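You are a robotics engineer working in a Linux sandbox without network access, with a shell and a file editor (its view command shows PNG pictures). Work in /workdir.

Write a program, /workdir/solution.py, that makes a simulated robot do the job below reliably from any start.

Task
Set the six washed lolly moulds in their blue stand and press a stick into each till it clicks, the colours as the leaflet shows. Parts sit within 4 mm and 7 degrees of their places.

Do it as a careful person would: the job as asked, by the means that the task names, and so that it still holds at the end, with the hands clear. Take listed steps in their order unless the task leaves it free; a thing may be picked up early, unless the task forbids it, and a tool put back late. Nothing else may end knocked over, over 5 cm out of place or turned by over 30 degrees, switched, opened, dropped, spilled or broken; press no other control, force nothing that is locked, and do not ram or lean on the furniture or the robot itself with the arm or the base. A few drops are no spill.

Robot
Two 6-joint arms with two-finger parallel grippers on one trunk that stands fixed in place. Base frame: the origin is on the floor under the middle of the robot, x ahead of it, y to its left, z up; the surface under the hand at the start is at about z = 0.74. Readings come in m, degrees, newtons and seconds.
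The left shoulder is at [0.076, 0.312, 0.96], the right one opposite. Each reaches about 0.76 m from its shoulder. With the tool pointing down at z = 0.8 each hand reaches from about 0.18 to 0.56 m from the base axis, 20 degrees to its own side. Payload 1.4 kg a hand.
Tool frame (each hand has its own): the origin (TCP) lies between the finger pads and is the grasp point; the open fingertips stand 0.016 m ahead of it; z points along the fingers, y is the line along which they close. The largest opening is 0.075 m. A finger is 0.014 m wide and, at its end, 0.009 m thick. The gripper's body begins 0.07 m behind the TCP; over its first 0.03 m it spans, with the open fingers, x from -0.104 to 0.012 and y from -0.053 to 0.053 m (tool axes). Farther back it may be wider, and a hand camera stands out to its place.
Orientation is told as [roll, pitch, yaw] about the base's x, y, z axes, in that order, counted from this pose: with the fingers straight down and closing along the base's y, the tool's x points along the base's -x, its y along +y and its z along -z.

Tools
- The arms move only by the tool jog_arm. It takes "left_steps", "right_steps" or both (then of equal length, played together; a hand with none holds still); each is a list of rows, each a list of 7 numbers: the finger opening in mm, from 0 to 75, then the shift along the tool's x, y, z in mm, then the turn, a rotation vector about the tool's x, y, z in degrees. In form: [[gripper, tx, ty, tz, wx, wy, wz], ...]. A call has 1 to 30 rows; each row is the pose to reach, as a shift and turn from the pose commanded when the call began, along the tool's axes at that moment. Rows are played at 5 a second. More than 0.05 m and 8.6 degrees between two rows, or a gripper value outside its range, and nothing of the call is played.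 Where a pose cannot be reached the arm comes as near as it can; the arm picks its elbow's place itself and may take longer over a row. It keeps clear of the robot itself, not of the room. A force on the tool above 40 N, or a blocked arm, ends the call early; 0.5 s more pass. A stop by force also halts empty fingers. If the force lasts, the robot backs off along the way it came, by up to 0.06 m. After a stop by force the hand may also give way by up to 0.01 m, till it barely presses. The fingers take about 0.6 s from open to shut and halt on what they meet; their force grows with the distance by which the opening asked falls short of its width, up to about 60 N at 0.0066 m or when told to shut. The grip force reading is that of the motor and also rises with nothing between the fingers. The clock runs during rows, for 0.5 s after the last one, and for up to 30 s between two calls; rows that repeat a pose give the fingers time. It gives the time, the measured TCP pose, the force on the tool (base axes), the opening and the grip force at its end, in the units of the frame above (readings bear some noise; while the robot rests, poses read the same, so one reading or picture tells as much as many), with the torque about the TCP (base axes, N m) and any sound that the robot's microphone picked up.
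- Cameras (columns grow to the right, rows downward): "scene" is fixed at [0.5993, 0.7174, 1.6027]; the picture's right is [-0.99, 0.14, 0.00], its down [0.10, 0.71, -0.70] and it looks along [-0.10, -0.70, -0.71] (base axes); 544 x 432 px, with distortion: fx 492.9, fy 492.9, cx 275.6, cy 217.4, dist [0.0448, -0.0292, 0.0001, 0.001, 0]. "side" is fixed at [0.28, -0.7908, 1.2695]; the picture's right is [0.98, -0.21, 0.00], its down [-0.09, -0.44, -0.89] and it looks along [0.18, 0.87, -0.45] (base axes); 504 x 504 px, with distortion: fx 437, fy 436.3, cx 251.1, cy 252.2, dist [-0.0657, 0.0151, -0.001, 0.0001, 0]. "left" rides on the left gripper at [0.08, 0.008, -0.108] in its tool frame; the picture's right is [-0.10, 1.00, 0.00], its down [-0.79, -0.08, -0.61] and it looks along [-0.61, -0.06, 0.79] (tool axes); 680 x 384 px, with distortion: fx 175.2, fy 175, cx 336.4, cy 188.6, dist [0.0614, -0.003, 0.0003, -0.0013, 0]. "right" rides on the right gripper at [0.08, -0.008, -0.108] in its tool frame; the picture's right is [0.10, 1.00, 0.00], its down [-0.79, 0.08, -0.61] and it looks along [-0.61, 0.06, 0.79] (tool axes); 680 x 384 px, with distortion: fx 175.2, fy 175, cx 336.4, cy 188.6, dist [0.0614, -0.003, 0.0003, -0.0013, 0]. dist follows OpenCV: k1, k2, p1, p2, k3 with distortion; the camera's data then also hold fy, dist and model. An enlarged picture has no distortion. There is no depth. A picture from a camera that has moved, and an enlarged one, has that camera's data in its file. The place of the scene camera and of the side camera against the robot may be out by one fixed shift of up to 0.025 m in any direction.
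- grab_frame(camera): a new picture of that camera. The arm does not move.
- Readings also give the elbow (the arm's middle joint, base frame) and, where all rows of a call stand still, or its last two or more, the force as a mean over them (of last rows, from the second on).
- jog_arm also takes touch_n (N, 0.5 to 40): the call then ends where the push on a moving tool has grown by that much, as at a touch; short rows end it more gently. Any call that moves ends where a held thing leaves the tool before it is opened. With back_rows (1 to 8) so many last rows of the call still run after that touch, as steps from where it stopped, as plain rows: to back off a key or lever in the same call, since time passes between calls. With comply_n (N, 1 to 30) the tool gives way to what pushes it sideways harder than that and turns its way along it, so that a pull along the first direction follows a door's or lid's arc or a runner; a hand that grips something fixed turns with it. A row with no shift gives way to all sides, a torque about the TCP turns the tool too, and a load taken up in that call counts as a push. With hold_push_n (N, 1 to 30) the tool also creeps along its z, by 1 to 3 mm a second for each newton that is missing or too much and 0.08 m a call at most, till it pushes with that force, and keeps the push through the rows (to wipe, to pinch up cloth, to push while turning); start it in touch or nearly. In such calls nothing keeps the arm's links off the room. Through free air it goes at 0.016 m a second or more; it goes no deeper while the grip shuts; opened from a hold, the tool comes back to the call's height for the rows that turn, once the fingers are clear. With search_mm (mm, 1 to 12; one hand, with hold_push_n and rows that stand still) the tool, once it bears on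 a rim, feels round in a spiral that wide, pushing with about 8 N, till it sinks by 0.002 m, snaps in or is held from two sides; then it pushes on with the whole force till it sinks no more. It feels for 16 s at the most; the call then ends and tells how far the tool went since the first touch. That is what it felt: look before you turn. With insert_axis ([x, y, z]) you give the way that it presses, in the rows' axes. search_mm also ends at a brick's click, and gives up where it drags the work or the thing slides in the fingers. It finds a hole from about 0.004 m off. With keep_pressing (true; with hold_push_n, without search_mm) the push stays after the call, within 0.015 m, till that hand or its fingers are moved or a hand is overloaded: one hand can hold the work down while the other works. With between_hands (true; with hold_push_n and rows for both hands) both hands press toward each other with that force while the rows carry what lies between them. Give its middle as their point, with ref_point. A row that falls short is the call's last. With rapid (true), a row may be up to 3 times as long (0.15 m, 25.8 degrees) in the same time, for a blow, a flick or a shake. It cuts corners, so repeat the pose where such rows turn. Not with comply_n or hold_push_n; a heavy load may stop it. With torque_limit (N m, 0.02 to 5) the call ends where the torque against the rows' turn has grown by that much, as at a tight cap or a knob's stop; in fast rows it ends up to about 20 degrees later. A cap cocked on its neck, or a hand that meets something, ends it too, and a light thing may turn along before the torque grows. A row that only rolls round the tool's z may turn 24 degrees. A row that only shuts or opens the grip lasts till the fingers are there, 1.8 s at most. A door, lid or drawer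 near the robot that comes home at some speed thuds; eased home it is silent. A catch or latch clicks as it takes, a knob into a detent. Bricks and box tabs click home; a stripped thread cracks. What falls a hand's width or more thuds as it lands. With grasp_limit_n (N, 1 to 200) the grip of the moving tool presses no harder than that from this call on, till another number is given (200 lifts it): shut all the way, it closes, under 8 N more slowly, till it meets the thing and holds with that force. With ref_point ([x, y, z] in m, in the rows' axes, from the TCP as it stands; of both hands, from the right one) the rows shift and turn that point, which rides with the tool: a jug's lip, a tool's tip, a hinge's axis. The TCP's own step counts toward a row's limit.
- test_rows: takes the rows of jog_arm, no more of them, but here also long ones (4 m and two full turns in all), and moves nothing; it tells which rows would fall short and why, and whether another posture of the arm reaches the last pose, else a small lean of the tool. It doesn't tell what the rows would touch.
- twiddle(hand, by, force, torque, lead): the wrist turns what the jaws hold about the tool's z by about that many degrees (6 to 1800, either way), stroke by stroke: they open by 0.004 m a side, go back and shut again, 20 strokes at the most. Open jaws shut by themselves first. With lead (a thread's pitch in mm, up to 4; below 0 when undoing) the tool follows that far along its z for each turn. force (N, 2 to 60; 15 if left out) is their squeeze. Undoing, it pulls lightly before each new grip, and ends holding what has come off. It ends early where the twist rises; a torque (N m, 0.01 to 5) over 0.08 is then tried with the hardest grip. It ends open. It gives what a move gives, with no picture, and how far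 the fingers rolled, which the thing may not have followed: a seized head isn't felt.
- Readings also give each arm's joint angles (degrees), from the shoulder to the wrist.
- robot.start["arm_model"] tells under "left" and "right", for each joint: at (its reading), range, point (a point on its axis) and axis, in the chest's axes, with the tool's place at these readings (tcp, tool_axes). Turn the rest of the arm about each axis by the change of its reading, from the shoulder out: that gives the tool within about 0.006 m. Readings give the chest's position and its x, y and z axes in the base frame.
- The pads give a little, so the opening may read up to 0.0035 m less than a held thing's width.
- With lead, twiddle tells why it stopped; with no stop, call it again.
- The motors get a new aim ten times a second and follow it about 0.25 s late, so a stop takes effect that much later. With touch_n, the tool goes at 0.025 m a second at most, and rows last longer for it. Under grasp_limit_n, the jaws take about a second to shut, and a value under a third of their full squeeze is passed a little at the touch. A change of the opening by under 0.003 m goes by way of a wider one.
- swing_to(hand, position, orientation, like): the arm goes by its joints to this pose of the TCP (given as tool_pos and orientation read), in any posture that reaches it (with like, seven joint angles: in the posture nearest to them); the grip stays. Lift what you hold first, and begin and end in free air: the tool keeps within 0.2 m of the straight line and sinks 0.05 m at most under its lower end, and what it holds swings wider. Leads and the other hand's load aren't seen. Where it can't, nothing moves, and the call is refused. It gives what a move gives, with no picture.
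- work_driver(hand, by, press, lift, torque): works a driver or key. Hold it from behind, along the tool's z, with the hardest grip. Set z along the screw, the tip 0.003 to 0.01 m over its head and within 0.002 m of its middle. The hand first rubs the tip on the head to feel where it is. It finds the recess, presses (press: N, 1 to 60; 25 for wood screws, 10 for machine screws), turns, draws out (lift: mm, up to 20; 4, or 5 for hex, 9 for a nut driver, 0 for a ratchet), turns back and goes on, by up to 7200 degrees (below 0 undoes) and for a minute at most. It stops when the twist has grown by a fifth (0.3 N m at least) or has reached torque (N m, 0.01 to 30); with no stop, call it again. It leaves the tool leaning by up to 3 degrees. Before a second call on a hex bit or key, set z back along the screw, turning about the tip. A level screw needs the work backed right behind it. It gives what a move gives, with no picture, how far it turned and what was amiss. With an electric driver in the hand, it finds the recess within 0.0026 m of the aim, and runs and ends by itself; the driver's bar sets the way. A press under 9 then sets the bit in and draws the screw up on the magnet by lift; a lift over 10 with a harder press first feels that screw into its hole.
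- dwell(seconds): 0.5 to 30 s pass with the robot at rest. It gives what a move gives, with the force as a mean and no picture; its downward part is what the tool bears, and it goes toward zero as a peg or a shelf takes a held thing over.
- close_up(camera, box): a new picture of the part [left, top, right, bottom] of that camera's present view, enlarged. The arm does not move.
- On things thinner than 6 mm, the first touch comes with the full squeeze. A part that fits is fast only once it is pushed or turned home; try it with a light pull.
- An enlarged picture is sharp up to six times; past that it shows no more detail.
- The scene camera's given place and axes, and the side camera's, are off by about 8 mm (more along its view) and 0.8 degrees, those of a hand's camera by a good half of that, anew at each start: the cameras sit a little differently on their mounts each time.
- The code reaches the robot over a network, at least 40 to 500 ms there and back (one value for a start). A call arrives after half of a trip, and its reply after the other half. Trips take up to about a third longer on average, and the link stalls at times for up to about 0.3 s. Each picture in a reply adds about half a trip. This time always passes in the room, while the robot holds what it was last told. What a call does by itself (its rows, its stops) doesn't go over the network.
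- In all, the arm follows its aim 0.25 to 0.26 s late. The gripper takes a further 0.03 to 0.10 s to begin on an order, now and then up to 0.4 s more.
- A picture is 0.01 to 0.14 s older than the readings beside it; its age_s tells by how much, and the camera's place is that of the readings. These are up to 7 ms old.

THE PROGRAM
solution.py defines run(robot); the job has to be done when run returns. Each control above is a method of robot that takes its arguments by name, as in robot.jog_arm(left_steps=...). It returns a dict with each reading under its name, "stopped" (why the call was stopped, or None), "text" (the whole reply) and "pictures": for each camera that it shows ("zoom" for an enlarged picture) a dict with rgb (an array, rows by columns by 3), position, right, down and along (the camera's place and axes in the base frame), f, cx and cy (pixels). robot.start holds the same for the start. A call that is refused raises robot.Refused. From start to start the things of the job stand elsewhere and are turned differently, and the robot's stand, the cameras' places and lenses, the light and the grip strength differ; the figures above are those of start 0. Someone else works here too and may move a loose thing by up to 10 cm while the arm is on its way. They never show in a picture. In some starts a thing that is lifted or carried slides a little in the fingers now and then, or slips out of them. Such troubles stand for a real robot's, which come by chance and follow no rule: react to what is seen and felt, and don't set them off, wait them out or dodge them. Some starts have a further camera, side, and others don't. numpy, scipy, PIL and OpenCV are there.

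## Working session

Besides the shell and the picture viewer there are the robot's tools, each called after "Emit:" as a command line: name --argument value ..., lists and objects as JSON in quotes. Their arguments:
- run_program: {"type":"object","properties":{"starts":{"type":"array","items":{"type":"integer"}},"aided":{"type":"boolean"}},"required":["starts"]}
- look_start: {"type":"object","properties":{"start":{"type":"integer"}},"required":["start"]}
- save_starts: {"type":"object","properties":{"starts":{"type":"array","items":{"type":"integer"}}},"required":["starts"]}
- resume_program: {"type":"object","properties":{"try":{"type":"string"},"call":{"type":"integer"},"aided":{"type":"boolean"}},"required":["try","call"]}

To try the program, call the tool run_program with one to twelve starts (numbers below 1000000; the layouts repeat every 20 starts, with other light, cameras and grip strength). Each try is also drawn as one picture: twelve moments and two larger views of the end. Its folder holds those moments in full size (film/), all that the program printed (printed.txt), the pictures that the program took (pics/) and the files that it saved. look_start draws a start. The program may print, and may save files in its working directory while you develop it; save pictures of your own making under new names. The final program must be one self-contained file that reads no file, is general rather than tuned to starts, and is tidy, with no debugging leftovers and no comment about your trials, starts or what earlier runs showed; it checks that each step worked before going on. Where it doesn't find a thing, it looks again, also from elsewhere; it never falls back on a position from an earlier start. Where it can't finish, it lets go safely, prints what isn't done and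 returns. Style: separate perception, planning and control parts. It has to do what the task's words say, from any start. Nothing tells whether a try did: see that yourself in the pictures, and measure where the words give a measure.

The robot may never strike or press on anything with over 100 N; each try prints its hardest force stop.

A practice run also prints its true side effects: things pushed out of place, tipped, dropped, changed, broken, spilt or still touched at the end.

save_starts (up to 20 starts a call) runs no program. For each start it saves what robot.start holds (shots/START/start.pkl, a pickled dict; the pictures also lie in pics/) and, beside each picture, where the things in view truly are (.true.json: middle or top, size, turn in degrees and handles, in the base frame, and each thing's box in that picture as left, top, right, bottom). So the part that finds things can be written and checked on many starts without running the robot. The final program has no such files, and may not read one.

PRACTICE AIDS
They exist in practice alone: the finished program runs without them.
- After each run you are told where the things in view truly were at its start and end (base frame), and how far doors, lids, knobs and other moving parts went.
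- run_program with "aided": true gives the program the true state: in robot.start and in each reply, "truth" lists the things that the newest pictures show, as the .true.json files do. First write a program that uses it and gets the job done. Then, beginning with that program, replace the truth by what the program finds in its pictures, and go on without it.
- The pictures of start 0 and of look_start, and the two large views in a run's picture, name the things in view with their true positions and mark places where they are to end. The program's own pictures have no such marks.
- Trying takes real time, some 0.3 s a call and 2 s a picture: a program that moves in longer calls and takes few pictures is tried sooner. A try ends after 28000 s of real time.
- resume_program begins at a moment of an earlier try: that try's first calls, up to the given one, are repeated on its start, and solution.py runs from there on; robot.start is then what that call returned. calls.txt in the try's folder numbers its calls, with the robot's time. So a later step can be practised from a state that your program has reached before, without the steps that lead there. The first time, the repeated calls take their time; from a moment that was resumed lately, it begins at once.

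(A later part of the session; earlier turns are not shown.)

```bash
cd /workdir && cat src/1_geometry.py
```

```text
"""Set six lolly moulds in their stand and press a stick into each, coloured as the leaflet shows.

Both arms are calibrated against the stand through their hand cameras. Every part is located
by fitting its outline in a hand picture just before it is gripped and before it is put in.
A mould that lies on its side is picked by one hand and passed to the other, which holds it upright.

Lengths are in metres. A pose is a 4x4 matrix in the base frame. A part's own z axis points up
when the part is in its place, and its origin is the face on which it then rests.
"""
from dataclasses import dataclass
from functools import lru_cache
from itertools import combinations, product

import cv2
import numpy as np
from scipy.optimize import linear_sum_assignment
from scipy.spatial import ConvexHull
from scipy.spatial.transform import Rotation

# ======================================================================================
# Geometry
# ======================================================================================

MM = 1e-3
DEG = np.pi / 180
UP = np.array([0.0, 0.0, 1.0])
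TOOL_DOWN = np.diag([-1.0, 1.0, -1.0])


def unit(v):
    v = np.asarray(v, float)
    return v / np.maximum(np.linalg.norm(v, axis=-1, keepdims=True), 1e-12)


def turn(rotvec):
    return Rotation.from_rotvec(rotvec).as_matrix()


def pose(rot=np.eye(3), pos=(0.0, 0.0, 0.0)):
    out = np.eye(4)
    out[:3, :3], out[:3, 3] = rot, pos
    return out


def inverse(T):
    return np.linalg.inv(T)


def place(T, points):
    """The points, given in the frame of T (one pose or a stack), in the frame around it."""
    moved = np.asarray(points, float) @ np.swapaxes(T[..., :3, :3], -1, -2)
    return moved + (T[..., None, :3, 3] if T.ndim > 2 else T[:3, 3])


def shifted(T, offset):
    out = T.copy()
    out[..., :3, 3] += offset
    return out


def twisted(T, step):
    """T shifted by step[:3] and turned about its own origin by step[3:], in base axes."""
    return pose(turn(step[3:]) @ T[:3, :3], T[:3, 3] + step[:3])


def gap(A, B):
    """The shift and turn that twisted() needs to take A to B; works on stacks as well."""
    rot = B[..., :3, :3] @ np.swapaxes(A[..., :3, :3], -1, -2)
    return np.concatenate([B[..., :3, 3] - A[..., :3, 3], Rotation.from_matrix(rot).as_rotvec()], -1)


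def angle(a, b):
    return np.arccos(np.clip(unit(a) @ unit(b), -1, 1))


def within(A, B, distance, tilt):
    """Whether two poses agree in their origins and their z axes."""
    return np.linalg.norm(A[:3, 3] - B[:3, 3]) < distance and angle(A[:3, 2], B[:3, 2]) < tilt


def swung(azimuth, tilt):
    """A rotation that leans the down direction by tilt (degrees) toward the azimuth."""
    return turn(azimuth * DEG * UP) @ turn([0, -tilt * DEG, 0])


def aim(azimuth, tilt):
    """The tool's axes when it leans by tilt from straight down toward the azimuth."""
    return swung(azimuth, tilt) @ TOOL_DOWN


def aligned(T, axis):
    """T turned the shortest way so that its z lies along the axis."""
    return twisted(T, np.r_[0, 0, 0, unit(np.cross(T[:3, 2], axis)) * angle(T[:3, 2], axis)])


def squared(T):
    """The same axis as T, with its x in the upright plane through that axis."""
    axis = T[:3, 2]
    return pose(swung(np.arctan2(-axis[1], -axis[0]) / DEG, angle(axis, UP) / DEG), T[:3, 3])


def footprint(T):
    """T as seen from above: level, and at height zero."""
    return pose(swung(np.arctan2(T[1, 0], T[0, 0]) / DEG, 0), T[:3, 3] * (1, 1, 0))


def grid(*axes):
    return np.array(list(product(*axes)), float)


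def steps(limit, step):
    return np.arange(-round(limit / step), round(limit / step) + 1) * step


def segment(a, b, spacing):
    """Evenly spread points between a and b, without the ends."""
    count = max(1, round(np.linalg.norm(b - a) / spacing))
    return a + ((np.arange(count) + 0.5) / count)[:, None] * (b - a)


def circle(radius, height, spacing):
    """Points of a circle round the z axis, and their radial directions."""
    around = np.linspace(0, 2 * np.pi, max(12, round(2 * np.pi * radius / spacing)), endpoint=False)
    radial = np.c_[np.cos(around), np.sin(around), 0 * around]
    return radius * radial + height * UP, radial


def edge_normals(eye, points, tangents, outward):
    """Normals of the planes through the eye and the edges, on their outward side."""
    normals = unit(np.cross(tangents, points - eye))
    return normals * np.sign(np.sum(normals * outward, -1, keepdims=True))


class Lathe:
    """A solid of revolution about z, from a profile of (height, radius) in millimetres."""

    def __init__(self, profile):
        self.profile = np.array(profile, float) * MM
        self.low, self.high = self.profile[0, 0], self.profile[-1, 0]
        self.cones = [(a, b) for a, b in zip(self.profile, self.profile[1:]) if b[0] > a[0]]
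        self.border = np.vstack([(self.low, 0), self.profile, (self.high, 0)])
        widest = self.profile[:, 1].max()
        self.corners = np.vstack([circle(1.04 * widest, s, 1)[0] for s in (self.low, self.high)])
        levels = np.arange(self.low, self.high, 8 * MM)
        rings = list(self.profile) + [(s, self.radius(s)) for s in levels]
        self.skin = np.vstack([circle(r, s, 9 * MM)[0] for s, r in rings])

    def above(self, height):
        """The piece of this solid over a height."""
        return Lathe(self.profile[self.profile[:, 0] >= height][1:] / MM)

    def radius(self, height):
        return np.interp(height, *self.profile.T)

    def distance(self, points):
        flat = np.stack([points[..., 2], np.hypot(points[..., 0], points[..., 1])], -1)
        nearest = np.inf
        for a, b in zip(self.border, self.border[1:]):
            along = np.clip((flat - a) @ (b - a) / ((b - a) @ (b - a)), 0, 1)
            nearest = np.minimum(nearest, np.linalg.norm(flat - a - along[..., None] * (b - a), axis=-1))
        inside = (flat[..., 0] > self.low) & (flat[..., 0] < self.high) & (flat[..., 1] < self.radius(flat[..., 0]))
        return np.where(inside, -nearest, nearest)

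    def blocks(self, eye, points, far=1.0, margin=0.0):
        """Whether each ray from the eye meets the solid within far times the way to its point."""
        ray = points - eye
        rise = np.where(np.abs(ray[:, 2]) < 1e-9, 1e-9, ray[:, 2])
        hit = np.zeros(len(points), bool)
        for (s0, r0), (s1, r1) in self.cones:
            slope = (r1 - r0) / (s1 - s0)
            ends = (s0 - margin - eye[2]) / rise, (s1 + margin - eye[2]) / rise
            first, last = np.maximum(np.minimum(*ends), 0), np.minimum(np.maximum(*ends), far)
            radius, growth = r0 + margin + slope * (eye[2] - s0), slope * ray[:, 2]
            a = ray[:, 0] ** 2 + ray[:, 1] ** 2 - growth ** 2
            b = ray[:, :2] @ eye[:2] - radius * growth
            c = eye[:2] @ eye[:2] - radius ** 2
            t = np.array([first, last, np.clip(-b / np.maximum(a, 1e-12), first, last)])
            hit |= (last > first) & ((a * t * t + 2 * b * t + c).min(0) < 0)
        return hit

    def outline(self, eye, spacing):
        """Points of the silhouette as seen from the eye, with their edge normals."""
        points, tangents, outward = [], [], []
        bearing, away = np.arctan2(eye[1], eye[0]), max(np.hypot(eye[0], eye[1]), 1e-6)
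        for ((s0, r0), (s1, r1)), side in product(self.cones, (1, -1)):
            slope = (r1 - r0) / (s1 - s0)
            around = bearing + side * np.arccos(np.clip((r0 + slope * (eye[2] - s0)) / away, -1, 1))
            radial = np.array([np.cos(around), np.sin(around), 0])
            line = segment(r0 * radial + s0 * UP, r1 * radial + s1 * UP, spacing)
            points.append(line)
            tangents.append(np.tile(slope * radial + UP, (len(line), 1)))
            outward.append(np.tile(radial, (len(line), 1)))
        for before, corner, after in zip(self.border, self.border[1:], self.border[2:]):
            bulge = unit(corner - before) + unit(corner - after)
            ring, radial = circle(corner[1], corner[0], spacing)
            points.append(ring)
            tangents.append(np.cross(UP, radial))
            outward.append(bulge[0] * UP + bulge[1] * radial)
        points, tangents, outward = map(np.vstack, (points, tangents, outward))
        free = ~self.blocks(eye, points, 10.0, -0.02 * MM)
        return points[free], edge_normals(eye, points[free], tangents[free], outward[free])


class Hull:
    """The convex solid round some corner points."""

    def __init__(self, corners, spacing=15 * MM):
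        hull = ConvexHull(corners)
        self.corners = hull.points[hull.vertices]
        self.planes = np.unique(hull.equations.round(6), axis=0)
        skin = [self.corners]
        for triangle in hull.points[hull.simplices]:
            n = int(np.linalg.norm(triangle - np.roll(triangle, 1, 0), axis=1).max() / spacing * 1.5) + 1
            skin.append(np.array([(i, j, n - i - j) for i in range(n + 1) for j in range(n + 1 - i)]) @ triangle / n)
        skin = np.vstack(skin)
        spread = np.unique(np.round(skin / spacing), axis=0, return_index=True)[1]
        self.skin = np.vstack([self.corners, skin[spread]])

    def distance(self, points):
        return (points @ self.planes[:, :3].T + self.planes[:, 3]).max(-1)

    def blocks(self, eye, points, far=1.0, margin=0.0):
        """Whether each ray from the eye meets the solid within far times the way to its point."""
        rate = (points - eye) @ self.planes[:, :3].T
        rate = np.where(np.abs(rate) < 1e-9, 1e-9, rate)
        t = (margin - self.planes[:, 3] - self.planes[:, :3] @ eye) / rate
        return np.where(rate < 0, t, 0).max(1, initial=0) < np.where(rate > 0, t, far).min(1, initial=far)


# The stand is a box whose top has two rows of three holes. Its origin is the middle of the top.
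STAND_TOP = MM * np.array([(74, 108, 0), (-74, 108, 0), (-74, -108, 0), (74, -108, 0)])
STAND_HEIGHT = 66 * MM
STAND = Hull(np.vstack([STAND_TOP, STAND_TOP - STAND_HEIGHT * UP]))
HOLES = MM * grid((36, -36), (67, 0, -67), (0,))
HOLE_RADIUS = 17.3 * MM


class StandOutline:
    """The rims of the stand's top and of its open holes; with walls, the rest of its silhouette too."""

    def __init__(self, open_holes=HOLES, walls=False):
        self.open_holes, self.walls = open_holes, walls

    def outline(self, eye, spacing):
        points, tangents, outward = [], [], []
        drop = STAND_HEIGHT * UP
        for a, b in zip(STAND_TOP, np.roll(STAND_TOP, 1, 0)):
            out = unit(a + b)
            walls = [(a, a - drop, np.sign(a)), (a - drop, b - drop, out - UP)] if self.walls else []
            for start, end, side in [(a, b, out)] + walls:
                line = segment(start, end, 1.5 * spacing)
                line = line[(line[:, 2] == 0) | ~STAND.blocks(eye, line, 10.0, -0.1 * MM)]
                points.append(line)
                tangents.append(np.tile(end - start, (len(line), 1)))
                outward.append(np.tile(side, (len(line), 1)))
        ring, radial = circle(HOLE_RADIUS, 0, spacing)
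        for hole in self.open_holes:
            points.append(hole + ring)
            tangents.append(np.cross(UP, radial))
            outward.append(-radial)
        points, tangents, outward = map(np.vstack, (points, tangents, outward))
        return points, edge_normals(eye, points, tangents, outward)


class FingerOutline:
    """The edges of both fingers that the hand's own camera sees against the room, in the tool frame."""

    EDGE = MM * np.array([(-49.6, 2.2, -32.9), (-7, -0.3, 12.8), (6.3, 0, 15.9), (6.9, 2.6, 15.6),
                          (6.8, 7.6, -11.5), (6.6, 24.4, -51.6)])
    OUTWARD = np.array([(0, -1, 0), (0, -1, 0), (1, 0, 1), (0, 1, 0), (0, 1, 0)], float)
    DENSITY = (0.4, 1, 4, 1, 0.5)

    def __init__(self, width):
        self.width = width

    def outline(self, eye, spacing):
        points, tangents, outward = [], [], []
        for side in (1, -1):
            mirror = np.array([1, side, 1])
            edge = (self.EDGE + (0, self.width / 2, 0)) * mirror
            for a, b, out, density in zip(edge, edge[1:], self.OUTWARD * mirror, self.DENSITY):
                line = segment(a, b, spacing / density)
                points.append(line)
                tangents.append(np.tile(b - a, (len(line), 1)))
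                outward.append(np.tile(out, (len(line), 1)))
        points, tangents, outward = map(np.vstack, (points, tangents, outward))
        return points, edge_normals(eye, points, tangents, outward)


FINGER = MM * np.array([(7, 0, 16), (-7, 0, 14), (7, 4, 16), (-7, 4, 14), (7, 9, 0), (7, 26, -52), (7, 26, -70),
                        (7, 0, -70), (-84, 0, -70), (-84, 14, -70)])
PALM = [Hull(MM * grid((-104, 12), (-53, 53), (-70, -100))),
        Hull(np.vstack([circle(38 * MM, z * MM, 30 * MM)[0] - (44 * MM, 0, 0) for z in (-100, -150)]), 25 * MM),
        Hull(np.vstack([circle(70 * MM, z * MM, 50 * MM)[0] - (44 * MM, 0, 0) for z in (-150, -270)]), 35 * MM),
        Hull(MM * np.vstack([grid((68, 98), (-22, 22), (-96, -126)), grid((-10,), (-8, 8), (-120, -140))]))]


@lru_cache(None)
def fingers(opening_mm):
    finger = FINGER + (0, opening_mm * MM / 2, 0)
    return [Hull(finger, 7 * MM), Hull(finger * (1, -1, 1), 7 * MM)]


def hand_bodies(opening, tool=np.eye(4)):
    """Fingers, palm, wrist and camera of a hand at this pose."""
    return [Body(shape, tool) for shape in fingers(round(opening / MM)) + PALM]


@dataclass(frozen=True, eq=False)
class Kind:
    """A sort of part: its shape, the heights at which it is gripped, and the tilts at which it may rest."""
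    name: str
    shape: Lathe
    head: float
    shanks: tuple
    rest_tilts: tuple


MOULD = Kind("mould", Lathe([(-56, 11), (-54, 13.15), (0, 16.3), (0, 21.5), (3, 21.5), (3, 16.5), (29, 18)]),
             head=21 * MM, shanks=(-24 * MM, -45 * MM), rest_tilts=(0, 86, 180))
STICK = Kind("stick", Lathe([(-56, 1.5), (-53, 2.75), (-6, 2.75), (-6, 12.4), (-3, 14), (0, 14), (0, 22), (0.5, 22.45),
                             (2.5, 22.45), (2.5, 6.75), (33.2, 6.75), (35.2, 7.65), (38.7, 7.65), (40, 6.8)]),
             head=21 * MM, shanks=(-30 * MM, -45 * MM), rest_tilts=(0, 70, 112))
RIM_HEIGHT = MOULD.shape.high

# A lolly is a mould with its stick clicked in; it has the stick's frame and colour.
LOLLY_FOOT = Lathe((MOULD.shape.profile - (RIM_HEIGHT, 0)) / MM)
LOLLY = Kind("lolly", Lathe(np.vstack([LOLLY_FOOT.profile, STICK.shape.above(0).profile]) / MM),
             head=STICK.head, shanks=tuple(height - RIM_HEIGHT for height in MOULD.shanks), rest_tilts=(0, 86))
KINDS = (MOULD, STICK, LOLLY)
TOPS = {kind: kind.shape.above(0) for kind in KINDS}
SURFACE_HEIGHT = 0.745

# The board bears each lying mould in a cradle and between two pegs; in that mould's frame, with x up.
CRADLE = [Hull(MM * grid((-21.5, 0), (-19, 19), (-53, -41)), 7 * MM), Hull(MM * grid((-21.5, -16), (-18, 18), (-4, 7)))]

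# The room that the robot's trunk takes up, from the foot of either arm.
TRUNK = MM * grid((-110, 90), (-80, 80), (-220, -20))


@dataclass(eq=False)
class Body:
    shape: object
    pose: np.ndarray


@dataclass(eq=False)
class Part:
    """A mould, stick or lolly. It may stand in a rack or in one of the stand's holes; done means home."""
    kind: Kind
    colour: str
    pose: np.ndarray
    hole: int = None
    racked: bool = False
    done: bool = False
    setbacks: int = 0

    @property
    def shape(self):
        return self.kind.shape

    @property
    def seen_shape(self):
        """The shape without the foot, where a rack or a hole hides that or it has another colour."""
        return TOPS[self.kind] if self.racked or self.hole is not None or self.kind is LOLLY else self.shape

    @property
    def name(self):
        return f"{self.colour} {self.kind.name}"


def cloud(bodies):
    return np.vstack([np.empty((0, 3))] + [place(body.pose, body.shape.skin) for body in bodies])


class Chain:
    """One arm's kinematics: as its motors read it and, once calibrated, as it truly stands.

    The calibration holds six joint offsets, six joint sags, the shift and tilt of the arm's foot,
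    and a turn of the tool.
    """

    PRIOR = np.r_[np.zeros(6), 0, 0.012, 0.022, 0.105, 0.03, 0, np.zeros(9)]
    SPREAD = np.r_[DEG * np.array([4, 0.6, 0.6, 2.5, 2.5, 2.5]), 1e-4, 0.01, 0.02, 0.03, 0.015, 1e-4,
                   [30 * MM] * 3, [0.5 * DEG] * 6]
    LIMIT_MARGIN = DEG * np.array([(3, 3), (3, 3), (24, 3), (3, 3), (6, 6), (4, 4)])

    def __init__(self, start, side):
        model = start["arm_model"][side]
        chest = pose(np.array(start["chest axes"]).T, start["chest position"])
        self.used = [i for i, axis in enumerate(model["axis"]) if np.linalg.norm(axis) > 0.5]
        self.home = DEG * np.array(model["at"])[self.used]
        self.limits = DEG * np.array(model["range"])[self.used]
        self.points = place(chest, np.array(model["point"])[self.used])
        self.axes = unit(np.array(model["axis"])[self.used] @ chest[:3, :3].T)
        self.twists = np.zeros((6, 4, 4))
        self.twists[:, :3, :3] = np.cross(np.eye(3), self.axes[:, None])
        self.twists[:, :3, 3] = np.cross(self.points, self.axes)
        self.tool = chest @ pose(Rotation.from_matrix(np.array(model["tool_axes"]).T).as_matrix(), model["tcp"])
        self.unlearn()

    def unlearn(self):
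        self.calibration, self.sightings = self.PRIOR.copy(), []

    def read(self, q):
        """The tool's poses by the motors, with a point and the axis of each joint, for a stack of angles."""
        turned = (q - self.home)[..., None, None]
        links = np.eye(4) + np.sin(turned) * self.twists + (1 - np.cos(turned)) * (self.twists @ self.twists)
        for j in range(1, 6):
            links[:, j] = links[:, j - 1] @ links[:, j]
        points = np.einsum("njab,jb->nja", links[..., :3, :3], self.points) + links[..., :3, 3]
        return links[:, 5] @ self.tool, points, np.einsum("njab,jb->nja", links[..., :3, :3], self.axes)

    def true(self, q, calibration=None):
        """As read(), but where the tool truly is."""
        c = self.calibration if calibration is None else calibration
        tool, points, axes = self.read(q)
        weight = place(tool, [(-44 * MM, 0, -130 * MM)])
        levers = np.sum(np.cross(weight - points, -UP) * axes, -1)
        tool, points, axes = self.read(q + c[:6] + c[6:12] * levers)
        tilt = turn(c[15:18])
        foot = pose(tilt, self.points[0] - tilt @ self.points[0] + c[12:15])
        return foot @ tool @ pose(turn(c[18:21])), points, axes

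    def joints_at(self, reading, q):
        """The joint angles near q that give exactly this read pose."""
        return self._descend(self.read, reading[None], q[None], self.limits + (-0.1, 0.1), 4)[0][0]

    def solve(self, goals, spare=1.0):
        """Joint angles for a stack of true poses, and which are in reach with some of the margin to spare."""
        wrist = place(goals, [(-44 * MM, 0, -200 * MM)])[:, 0] - self.points[0]
        at_home = place(self.tool, (-44 * MM, 0, -200 * MM)) - self.points[0]
        swing = np.arctan2(wrist[:, 1], wrist[:, 0]) - np.arctan2(at_home[1], at_home[0])
        q = np.tile(DEG * np.array([0, 25, 95, 25, 90, 0]), (len(goals), 1))
        q[:, 0] = self.home[0] + swing * np.sign(self.axes[0, 2])
        return self._descend(self.true, goals, q, self.limits + spare * self.LIMIT_MARGIN * (1, -1), 30)

    @staticmethod
    def _descend(forward, goals, q, limits, rounds):
        q, weights = q.copy(), np.array([1, 1, 1, 0.2, 0.2, 0.2])
        left, misses = np.arange(len(q)), np.full(len(q), np.inf)
        for _ in range(rounds):
            tool, points, axes = forward(q[left])
            error = gap(tool, goals[left]) * weights
            J = np.concatenate([np.cross(axes, tool[:, None, :3, 3] - points), axes], -1) * weights
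            step = np.linalg.solve(J @ np.swapaxes(J, 1, 2) + 2e-5 * np.eye(6), J @ error[..., None])[..., 0]
            step /= np.maximum(1, np.abs(step).max(1, keepdims=True) / 0.4)
            q[left] = np.clip(q[left] + step, *limits.T)
            before, misses[left] = misses[left], np.linalg.norm(error, axis=1)
            left = left[(misses[left] > 0.1 * MM) & (misses[left] < 0.97 * before)]
            if not len(left):
                break
        return q, misses < 0.3 * MM

    def ease(self, q):
        """From 0 to 1, how far each posture of a stack keeps from the joints' limits."""
        slack = np.minimum(q - self.limits[:, 0] - self.LIMIT_MARGIN[:, 0],
                           self.limits[:, 1] - self.LIMIT_MARGIN[:, 1] - q)
        return np.clip(slack.min(-1) / (15 * DEG), 0, 1)

    def bearing(self, point):
        """The azimuth of a point, in degrees, from the arm's foot."""
        return np.arctan2(point[..., 1] - self.points[0, 1], point[..., 0] - self.points[0, 0]) / DEG

    def learn(self, q, tool, covariance):
        """Refit the calibration, given that the tool was seen at this true pose with these angles."""
        play = np.diag(np.r_[[0.5 * MM] * 3, [0.13 * DEG] * 3] ** 2)
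        self.sightings.append((q, tool, np.linalg.inv(np.linalg.cholesky(covariance + play))))
        qs, tools, whiten = map(np.array, zip(*self.sightings))

        def misfit(c):
            return (whiten @ gap(tools, self.true(qs, c)[0])[..., None])[..., 0]

        for _ in range(4):
            c = self.calibration
            r = misfit(c)
            trust = np.repeat(1 / np.sqrt(1 + np.sum(r ** 2, 1) / 30), 6)
            J = np.array([(misfit(c + 1e-2 * d) - r).ravel() / 1e-2 for d in np.diag(self.SPREAD)]).T
            A = np.vstack([J * trust[:, None], np.eye(len(c))])
            b = np.r_[r.ravel() * trust, (c - self.PRIOR) / self.SPREAD]
            self.calibration = c - self.SPREAD * np.linalg.lstsq(A, b, rcond=None)[0]
```

```bash
cd /workdir && cat src/2_perception.py
```

```text
# ======================================================================================
# Perception
# ======================================================================================

# Hue and its tolerance in degrees, then the ramps over saturation and brightness.
COLOURS = {
    "red": (359, 12, (0.55, 0.68), (0.15, 0.25)),
    "orange": (22, 13, (0.66, 0.76), (0.40, 0.55)),
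    "yellow": (50, 12, (0.55, 0.68), (0.30, 0.45)),
    "green": (137, 32, (0.35, 0.50), (0.12, 0.20)),
    "purple": (275, 28, (0.35, 0.50), (0.12, 0.20)),
    "pink": (344, 20, (0.18, 0.26), (0.40, 0.55)),
    "blue": (220, 20, (0.35, 0.50), (0.08, 0.15)),
}
STICK_COLOURS = ("red", "orange", "yellow", "green", "purple", "pink")


def ramp(x, low, high):
    return np.clip((x - low) / (high - low), 0, 1)


def sample(image, uv):
    if not uv.size:
        return np.zeros(uv.shape[:-1] + image.shape[2:], image.dtype)
    flat = uv.reshape(-1, uv.shape[-2], 2).astype(np.float32)
    values = cv2.remap(image, flat[..., 0], flat[..., 1], cv2.INTER_LINEAR, borderMode=cv2.BORDER_REPLICATE)
    return values.reshape(uv.shape[:-1] + image.shape[2:])


def white_balance(rgb):
    """Channel gains that make the brightest nearly grey things in a picture neutral."""
    pixels = rgb.reshape(-1, 3).astype(np.float32)
    low, high = pixels.min(1), pixels.max(1)
    grey = pixels[(low > 0.72 * high) & (high < 248) & (low > 100)]
    if len(grey) < 100:
        return np.ones(3, np.float32)
    white = np.median(grey[grey.min(1) >= np.percentile(grey.min(1), 80)], 0)
    return (white.mean() / white).astype(np.float32)


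class View:
    """An undistorted picture with the pose of its camera; what the own hand covers counts as unseen."""

    def __init__(self, picture, camera, gains, own_hand=()):
        self.camera, self.focal = camera, picture["f"]
        self.centre = np.array([picture["cx"], picture["cy"]])
        self.image = cv2.GaussianBlur(picture["rgb"].astype(np.float32), (0, 0), 0.8)
        balanced = np.where(self.image.min(2, keepdims=True) > 245, self.image, self.image * gains)
        self.hue, self.saturation, self.value = cv2.split(cv2.cvtColor(balanced / 255, cv2.COLOR_RGB2HSV))
        self.paleness = np.minimum(balanced.min(2) / 255, 1) * ramp(self.saturation, 0.75, 0.25)
        self.maps = {}
        self.open = np.zeros(self.image.shape[:2], np.float32)
        self.open[4:-4, 4:-4] = 1
        for corners in own_hand:
            shadow = cv2.convexHull(self.project(corners).round().astype(np.int32))
            cv2.fillConvexPoly(self.open, shadow, 0)
            cv2.polylines(self.open, [shadow], True, 0, 5)

    @property
    def eye(self):
        return self.camera[:3, 3]

    def local(self, points):
        return (points - self.eye) @ self.camera[:3, :3]

    def project(self, points):
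        local = self.local(points)
        return self.centre + self.focal * local[..., :2] / np.maximum(local[..., 2:], 1e-3)

    def ray(self, pixel):
        return self.camera[:3, :3] @ np.r_[(pixel - self.centre) / self.focal, 1]

    def at_height(self, pixel, height):
        """Where a pixel's ray meets a level plane; None where it does not."""
        ray = self.ray(pixel)
        return self.eye + ray * (height - self.eye[2]) / ray[2] if ray[2] < -0.1 and height < self.eye[2] else None

    def pixels_per_metre(self, point):
        return self.focal / max(self.local(point)[2], 0.03)

    def likeness(self, colour, slack=1.0):
        """For each pixel, from 0 to 1, how much it looks like the colour; more slack lets more pass."""
        if (colour, slack) not in self.maps:
            if colour == "white":
                like = ramp(self.saturation, 0.26, 0.16) * ramp(self.value, 0.25, 0.55)
            elif colour == "black":
                like = ramp(self.value, 0.42, 0.30)
            else:
                hue, tolerance, saturation, value = COLOURS[colour]
                off = np.abs((self.hue - hue + 180) % 360 - 180) / slack
                like = ramp(off, tolerance, 0.7 * tolerance) * ramp(self.saturation * slack, *saturation)
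                like *= ramp(self.value * slack ** 2, *value)
                if colour == "pink":
                    like *= ramp(self.saturation / slack, 0.66, 0.56)
            self.maps[colour, slack] = like.astype(np.float32)
        return self.maps[colour, slack]

    def contrast(self, colour):
        """As likeness(), but a part still stands out where it is shaded or tinted by its neighbours."""
        if colour in STICK_COLOURS:
            return (self.likeness(colour) + self.likeness(colour, 1.3) + self.likeness(colour, 1.8)) / 3
        return self.paleness if colour == "white" else self.likeness(colour)


@dataclass
class Fit:
    """A pose found in a picture. Support is the share of the visible outline that was found there.
    Bare means that a lolly's stick was seen without its mould."""
    pose: np.ndarray
    covariance: np.ndarray
    support: float
    seen: float
    bare: bool = False

    def good(self, support=0.6, seen=0.3):
        return self.support >= support and self.seen >= seen


def spread(shift, tilt, height=None, spin=None):
    """A pose's covariance from standard deviations: shifts in millimetres, turns in degrees."""
    shifts, turns = np.array([shift, shift, height or shift]), np.array([tilt, tilt, spin or tilt])
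    return np.diag(np.r_[MM * shifts, DEG * turns]) ** 2


def grip_spread(tool):
    """How a part may sit otherwise than thought between flat fingers."""
    axes = np.kron(np.eye(2), tool[:3, :3])
    return axes @ np.diag(np.r_[MM * np.array([5, 1.5, 5]), DEG * np.array([2, 6, 2])]) ** 2 @ axes.T


def in_sight(view, points, screens):
    """Which points are in the picture and not behind one of the screens."""
    visible = (view.local(points)[:, 2] > 0.02) & (sample(view.open, view.project(points)) > 0.5)
    nearer = points + 1.5 * MM * unit(view.eye - points)
    for body in screens:
        to_body = inverse(body.pose)
        visible &= ~body.shape.blocks(place(to_body, view.eye), place(to_body, nearer), margin=0.5 * MM)
    return visible


def trace(view, shape, T, screens):
    """The visible outline of a shape: points, edge normals, and the share of the whole that it is."""
    spacing = np.clip(5 / view.pixels_per_metre(T[:3, 3]), 1.5 * MM, 4 * MM)
    points, normals = shape.outline(place(inverse(T), view.eye), spacing)
    points, normals = place(T, points), normals @ T[:3, :3].T
    visible = in_sight(view, points, screens)
    return points[visible], normals[visible], visible.sum() / max(len(visible), 1)


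def find_edges(view, colour, pixels, directions, reach):
    """For each outline pixel, the offset along its direction to the best edge, and whether there is one."""
    offsets = np.arange(-reach - 2.5, reach + 2.51, 0.5)
    lines = pixels[:, None] + offsets[:, None] * directions[:, None]
    shades, like = sample(view.image, lines), sample(view.contrast(colour), lines)
    slope = np.linalg.norm(shades[:, 2:] - shades[:, :-2], axis=2)
    before, here, after = slope[:, 3:-5], slope[:, 4:-4], slope[:, 5:-3]
    inner, outer, offsets = like[:, 1:-9], like[:, 9:-1], offsets[5:-5]
    gate = ramp(inner, 0.04, 0.3) * (0.25 + np.clip((inner - outer) / (inner + outer + 0.1), -0.15, 1))
    if colour == "blue":
        value = sample(view.value, lines)
        gate *= (value[:, 1:-9] / np.maximum(value[:, :-9].max(1, keepdims=True), 0.05)) ** 2
    is_edge = (here >= before) & (here >= after) & (here > 2.5)
    score = is_edge * np.sqrt(here) * gate * np.exp(-(offsets / (1.2 * reach)) ** 2)
    best = np.arange(len(pixels)), score.argmax(1)
    bend = np.minimum(before[best] - 2 * here[best] + after[best], -1e-6)
    return offsets[best[1]] + 0.25 * (before[best] - after[best]) / bend, score[best] > 0


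def refine(view, shape, colour, guess, doubt, screens=(), reach=3 * MM, expected=None):
    """Move a shape from the guess until its outline lies on the picture's edges."""
    T, expected = guess, guess if expected is None else expected
    prior = np.linalg.inv(doubt)
    widest = max(3.0, reach * view.pixels_per_metre(guess[:3, 3]))
    for search in np.round(np.r_[widest, np.geomspace(widest, 2, 6), 2] * 2) / 2:
        points, normals, seen = trace(view, shape, T, screens)
        if len(points) < 12:
            return Fit(T, doubt, 0.0, seen)
        across = (normals @ view.camera[:3, :3])[:, :2]
        length = np.maximum(np.linalg.norm(across, axis=1, keepdims=True), 0.1)
        offsets, found = find_edges(view, colour, view.project(points), across / length, search)
        pull = normals * view.focal / (view.local(points)[:, 2:] * length)
        J = np.hstack([pull, np.cross(points - T[:3, 3], pull)])
        step, scale = np.zeros(6), max(0.6, search / 4)
        for _ in range(4):
            weight = found / (scale ** 2 + (offsets - J @ step) ** 2) / 2
            information = J.T @ (J * weight[:, None]) + prior
            step = np.linalg.solve(information, J.T @ (weight * offsets) + prior @ gap(T, expected))
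        T = twisted(T, step)
    support = np.mean(found & (np.abs(offsets - J @ step) < max(1.0, 0.4 * MM * view.pixels_per_metre(T[:3, 3]))))
    return Fit(T, np.linalg.inv(information), support, seen)


def slide(view, shape, colour, guess, shifts, step, screens=()):
    """The shift of the guess that puts the most colour just inside its outline and the least outside."""
    points, normals, seen = trace(view, shape, guess, screens)
    if len(points) < 12:
        return 0.0, guess
    every = max(1, len(points) // 120)
    points, across = points[::every], unit((normals[::every] @ view.camera[:3, :3])[:, :2])
    depth = max(1.5, 0.7 * step * view.pixels_per_metre(guess[:3, 3]))
    pixels = view.project(points + shifts[:, None])
    like = view.contrast(colour)
    score = sum(sample(like, pixels - k * depth * across) - sample(like, pixels + k * depth * across) for k in (0.5, 1))
    score = np.mean(score * sample(view.open, pixels), 1) / 2 * min(1, seen / 0.4)
    return score.max(), shifted(guess, shifts[score.argmax()])


def locate(view, shape, colour, guess, doubt, screens=(), span=9 * MM):
    """Find a shape that is within some distance of the guess."""
    step = max(span / 5, 1.5 * MM)
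    shifts = grid(steps(span, step), steps(span, step), steps(span, 3 * step)) @ view.camera[:3, :3].T
    starts = [guess, slide(view, shape, colour, guess, shifts, step, screens)[1]]
    fits = [refine(view, shape, colour, start, doubt, screens, expected=guess) for start in starts]
    return max(fits, key=lambda fit: fit.support * min(fit.seen, 0.5))


def locate_whole(view, part, guess, doubt, screens, span):
    """As locate(), for a part. Of a loose lolly, the mould tells better than the stick where it is."""
    fit = locate(view, part.seen_shape, part.colour, guess, doubt, screens, span)
    if part.kind is not LOLLY or part.hole is not None:
        return fit
    guess = fit.pose if fit.good() else guess
    foot = locate(view, LOLLY_FOOT, "white", guess, doubt, screens + [Body(part.seen_shape, guess)], span)
    fit.bare = fit.good() and foot.seen > 0.3 and foot.support < 0.5
    return foot if foot.good(0.75) else fit


def locate_part(view, part, screens):
    """Find a part that rests near where it was thought to be."""
    doubt = spread(4, 0.5) if part.racked else spread(2, 1.5, 3) if part.done else spread(4, 3)
    return locate_whole(view, part, part.pose, doubt, screens, 12 * MM)


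def locate_held(view, part, tool, screens):
    """Find a part between the fingers, where it may have slid or swung."""
    best = None
    for swing in (0, 12, -12, 25, -25, 40, -40):
        guess = tool @ pose(turn([0, swing * DEG, 0])) @ inverse(tool) @ part.pose
        fit = locate_whole(view, part, guess, grip_spread(tool), screens, 15 * MM)
        best = fit if best is None or fit.support > best.support + 0.05 else best
        if best.good(0.75):
            break
    return best


def blobs(mask, smallest):
    """The outer contours of a mask's patches, the largest first."""
    contours = cv2.findContours(mask.astype(np.uint8), cv2.RETR_EXTERNAL, cv2.CHAIN_APPROX_NONE)[0]
    return sorted((c for c in contours if cv2.contourArea(c) >= smallest), key=cv2.contourArea, reverse=True)


def middle(contour):
    m = cv2.moments(contour)
    return np.array([m["m10"], m["m01"]]) / m["m00"]


def find_stand(view, open_holes=HOLES):
    """The stand, anywhere in the picture, with its x axis pointing away from the robot; else None."""
    top, whole, fits = SURFACE_HEIGHT + 5 * MM + STAND_HEIGHT, StandOutline(open_holes, walls=True), []
    shifts = grid(steps(48 * MM, 6 * MM), steps(48 * MM, 6 * MM), steps(24 * MM, 12 * MM))
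    for contour in blobs(view.likeness("blue") > 0.5, 600)[:2]:
        spot = view.at_height(middle(cv2.convexHull(contour)), top - STAND_HEIGHT / 2)
        if spot is None:
            continue
        guesses = [pose(swung(heading, 0), np.r_[spot[:2], top]) for heading in range(-90, 90, 6)]
        ranked = sorted((slide(view, whole, "blue", g, shifts, 8 * MM) for g in guesses), key=lambda s: -s[0])
        for _, guess in ranked[:3]:
            rough = refine(view, whole, "blue", guess, spread(20, 4), reach=12 * MM)
            rough = refine(view, whole, "blue", rough.pose, spread(20, 4), reach=4 * MM)
            fits.append(refine(view, StandOutline(open_holes), "blue", rough.pose, spread(20, 4)))
    fits = [fit for fit in fits if fit.good(0.6, 0.5)]
    if not fits:
        return None
    best = max(fits, key=lambda fit: fit.support)
    if best.pose[0, 0] < 0:
        best.pose = best.pose @ pose(swung(180, 0))
    return best


def locate_stand(view, guess, doubt, open_holes=HOLES, screens=(), span=9 * MM):
    """Find the stand near a guess, by its silhouette first and then by the rims of its top."""
    rough = locate(view, StandOutline(open_holes, walls=True), "blue", guess, doubt, screens, span)
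    fits = [refine(view, StandOutline(open_holes), "blue", start, doubt, screens, expected=guess)
            for start in (guess, rough.pose)]
    return max(fits, key=lambda fit: fit.support)


def blue_fields(view):
    """The outlines of the largest blue patches."""
    return [cv2.convexHull(contour) for contour in blobs(view.likeness("blue") > 0.5, 200)[:6]]


def coloured_discs(view, field):
    """The middles of the discs on a blue field, in the order of STICK_COLOURS; None unless each colour has one."""
    inside = cv2.erode(cv2.fillConvexPoly(np.zeros(view.hue.shape, np.uint8), field, 1), np.ones((5, 5), np.uint8))
    discs = blobs(inside * (view.likeness("blue") < 0.5), cv2.contourArea(field) / 50)
    if len(discs) != len(STICK_COLOURS):
        return None
    centres = np.array([middle(disc) for disc in discs])
    chroma = view.saturation * np.exp(1j * DEG * view.hue)
    rings = [((centre + disc[:, 0]) / 2).round().astype(int) for centre, disc in zip(centres, discs)]
    seen = np.array([chroma[ring[:, 1], ring[:, 0]].mean() for ring in rings])
    wished = np.array([COLOURS[colour][2][1] * np.exp(1j * DEG * COLOURS[colour][0]) for colour in STICK_COLOURS])
    order = linear_sum_assignment(np.abs(wished[:, None] - seen) ** 2)[1]
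    return centres[order] if np.abs(np.angle(seen[order] / wished)).max() < 35 * DEG else None


def reading_order(view, centres):
    """The order of six points that form two rows: the upper row first, each from the left. Else None."""
    cells = grid((0, 1), (0, 1, 2))
    upward = unit(view.project(view.eye + view.ray(centres.mean(0)) + 0.01 * UP) - centres.mean(0))
    for row in map(list, combinations(range(6), 3)):
        other = [i for i in range(6) if i not in row]
        rise = centres[row].mean(0) - centres[other].mean(0)
        rightward = centres @ (-rise[1], rise[0])
        order = sorted(row, key=rightward.__getitem__) + sorted(other, key=rightward.__getitem__)
        warp = cv2.findHomography(centres[order], cells)[0] if unit(rise) @ upward > 0.3 else None
        if warp is not None and np.abs(cv2.perspectiveTransform(centres[None, order], warp)[0] - cells).max() < 0.06:
            return order
    return None


def read_plan(view):
    """The colours in the leaflet's view from above, back row first and each row from the left; else None."""
    for field in blue_fields(view):
        centres = coloured_discs(view, field)
        order = None if centres is None else reading_order(view, centres)
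        if order:
            return tuple(STICK_COLOURS[i] for i in order)
    return None


def rest_height(kind, tilt):
    """How high a part's origin is over the surface on which it rests with its axis tilted so."""
    heights, radii = kind.shape.profile.T
    return np.max(radii * np.sin(tilt * DEG) - heights * np.cos(tilt * DEG))


def filled(view, shape, colour, T, screens):
    """The share of a part's inside that has its colour, leaving out what is hidden."""
    heights = np.linspace(shape.low + 4 * MM, shape.high - 4 * MM, 16)
    core = place(T, heights[:, None] * UP)
    across = unit(np.cross(T[:3, 2], core - view.eye)) * shape.radius(heights)[:, None]
    points = np.vstack([core + k * across for k in (-0.5, 0, 0.5)])
    points = points[in_sight(view, points, screens)]
    return np.mean(sample(view.likeness(colour, 1.8), view.project(points)) > 0.3) if len(points) else 0.0


def resting_poses(kind, floor):
    """The ways in which a part may lie or stand by itself on a floor: height, heading and tilt."""
    return [(floor + rest_height(kind, tilt), heading, tilt)
            for tilt in kind.rest_tilts for heading in headings(tilt)]


def fallen_poses(kind, floor):
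    """As resting_poses(), but at any tilt, and also on top of the other things."""
    return [(floor + level * MM + rest_height(kind, tilt), heading, tilt)
            for level in (0, 30, 60, 90) for tilt in range(10, 180, 20) for heading in headings(tilt)]


def headings(tilt):
    return np.linspace(0, 360, max(1, round(24 * np.sin(tilt * DEG))), endpoint=False)


def explain(view, kind, colour, pixel, poses, height_doubt, screens):
    """The part, in one of the poses, that best fits the patch of colour round a pixel; None if none fits."""
    shifts = grid(steps(36 * MM, 4 * MM), steps(36 * MM, 4 * MM), (0,))
    trials, fits = [], []
    for height, heading, tilt in poses:
        spot = view.at_height(pixel, height)
        if spot is not None:
            part = Part(kind, colour, pose(swung(heading, tilt), spot), racked=kind is STICK and tilt == 0)
            score, part.pose = slide(view, part.seen_shape, colour, part.pose, shifts, 4 * MM, screens)
            trials.append((score, part))
    for score, part in sorted(trials, key=lambda trial: -trial[0])[:4 + len(trials) // 50]:
        if score < 0.2:
            break
        doubt, shape = spread(10, 1 if part.racked else 8, height_doubt), part.seen_shape
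        fit = refine(view, shape, colour, part.pose, doubt, screens, 5 * MM)
        fit = refine(view, shape, colour, fit.pose, doubt, screens, expected=part.pose)
        part.pose = squared(fit.pose)
        if fit.good(0.8, 0.55) and filled(view, shape, colour, fit.pose, screens) > 0.8:
            fits.append((2 * fit.support + score, part))
    return max(fits, key=lambda fit: fit[0])[1] if fits else None


def find_parts(view, kind, colour, floor, screens, in_area, count, fallen=False):
    """Up to count parts of a colour within an area, other than the screens. Fallen ones may rest anyhow."""
    found, screens = [], list(screens)
    mask = ((view.likeness(colour) > 0.5) & (view.open > 0)).astype(np.uint8)
    mask = cv2.morphologyEx(mask, cv2.MORPH_CLOSE, np.ones((3, 3), np.uint8))
    depth, patches = cv2.distanceTransform(mask, cv2.DIST_L2, 3), cv2.connectedComponents(mask)[1]
    hard_tries = 3 * fallen
    for _ in range(200):
        known = [body for body in screens if isinstance(body, Part) and body.colour == colour]
        for part in known:
            if view.local(part.pose[:3, 3])[2] > 0.08:
                shadow = view.project(place(part.pose, part.seen_shape.skin))
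                cv2.fillConvexPoly(depth, cv2.convexHull(shadow.astype(np.int32)), 0)
        _, thickness, _, seed = cv2.minMaxLoc(depth)
        if thickness < 2 or len(found) >= count:
            break
        near = cv2.circle(np.zeros_like(mask), seed, int(2 * thickness) + 2, 1, -1)
        depth[(near > 0) & (patches == patches[seed[::-1]])] = 0
        spot = view.at_height(np.array(seed), floor + 40 * MM)
        if spot is None or not in_area(spot) or not 5 * MM < thickness / view.pixels_per_metre(spot) < 35 * MM:
            continue
        part = explain(view, kind, colour, np.array(seed), resting_poses(kind, floor), 4, screens)
        if part is None and hard_tries:
            hard_tries -= 1
            part = explain(view, kind, colour, np.array(seed), fallen_poses(kind, floor), 12, screens)
        if part and all(np.linalg.norm(other.pose[:3, 3] - part.pose[:3, 3]) > 25 * MM for other in known):
            found.append(part)
            screens.append(part)
    return found
```

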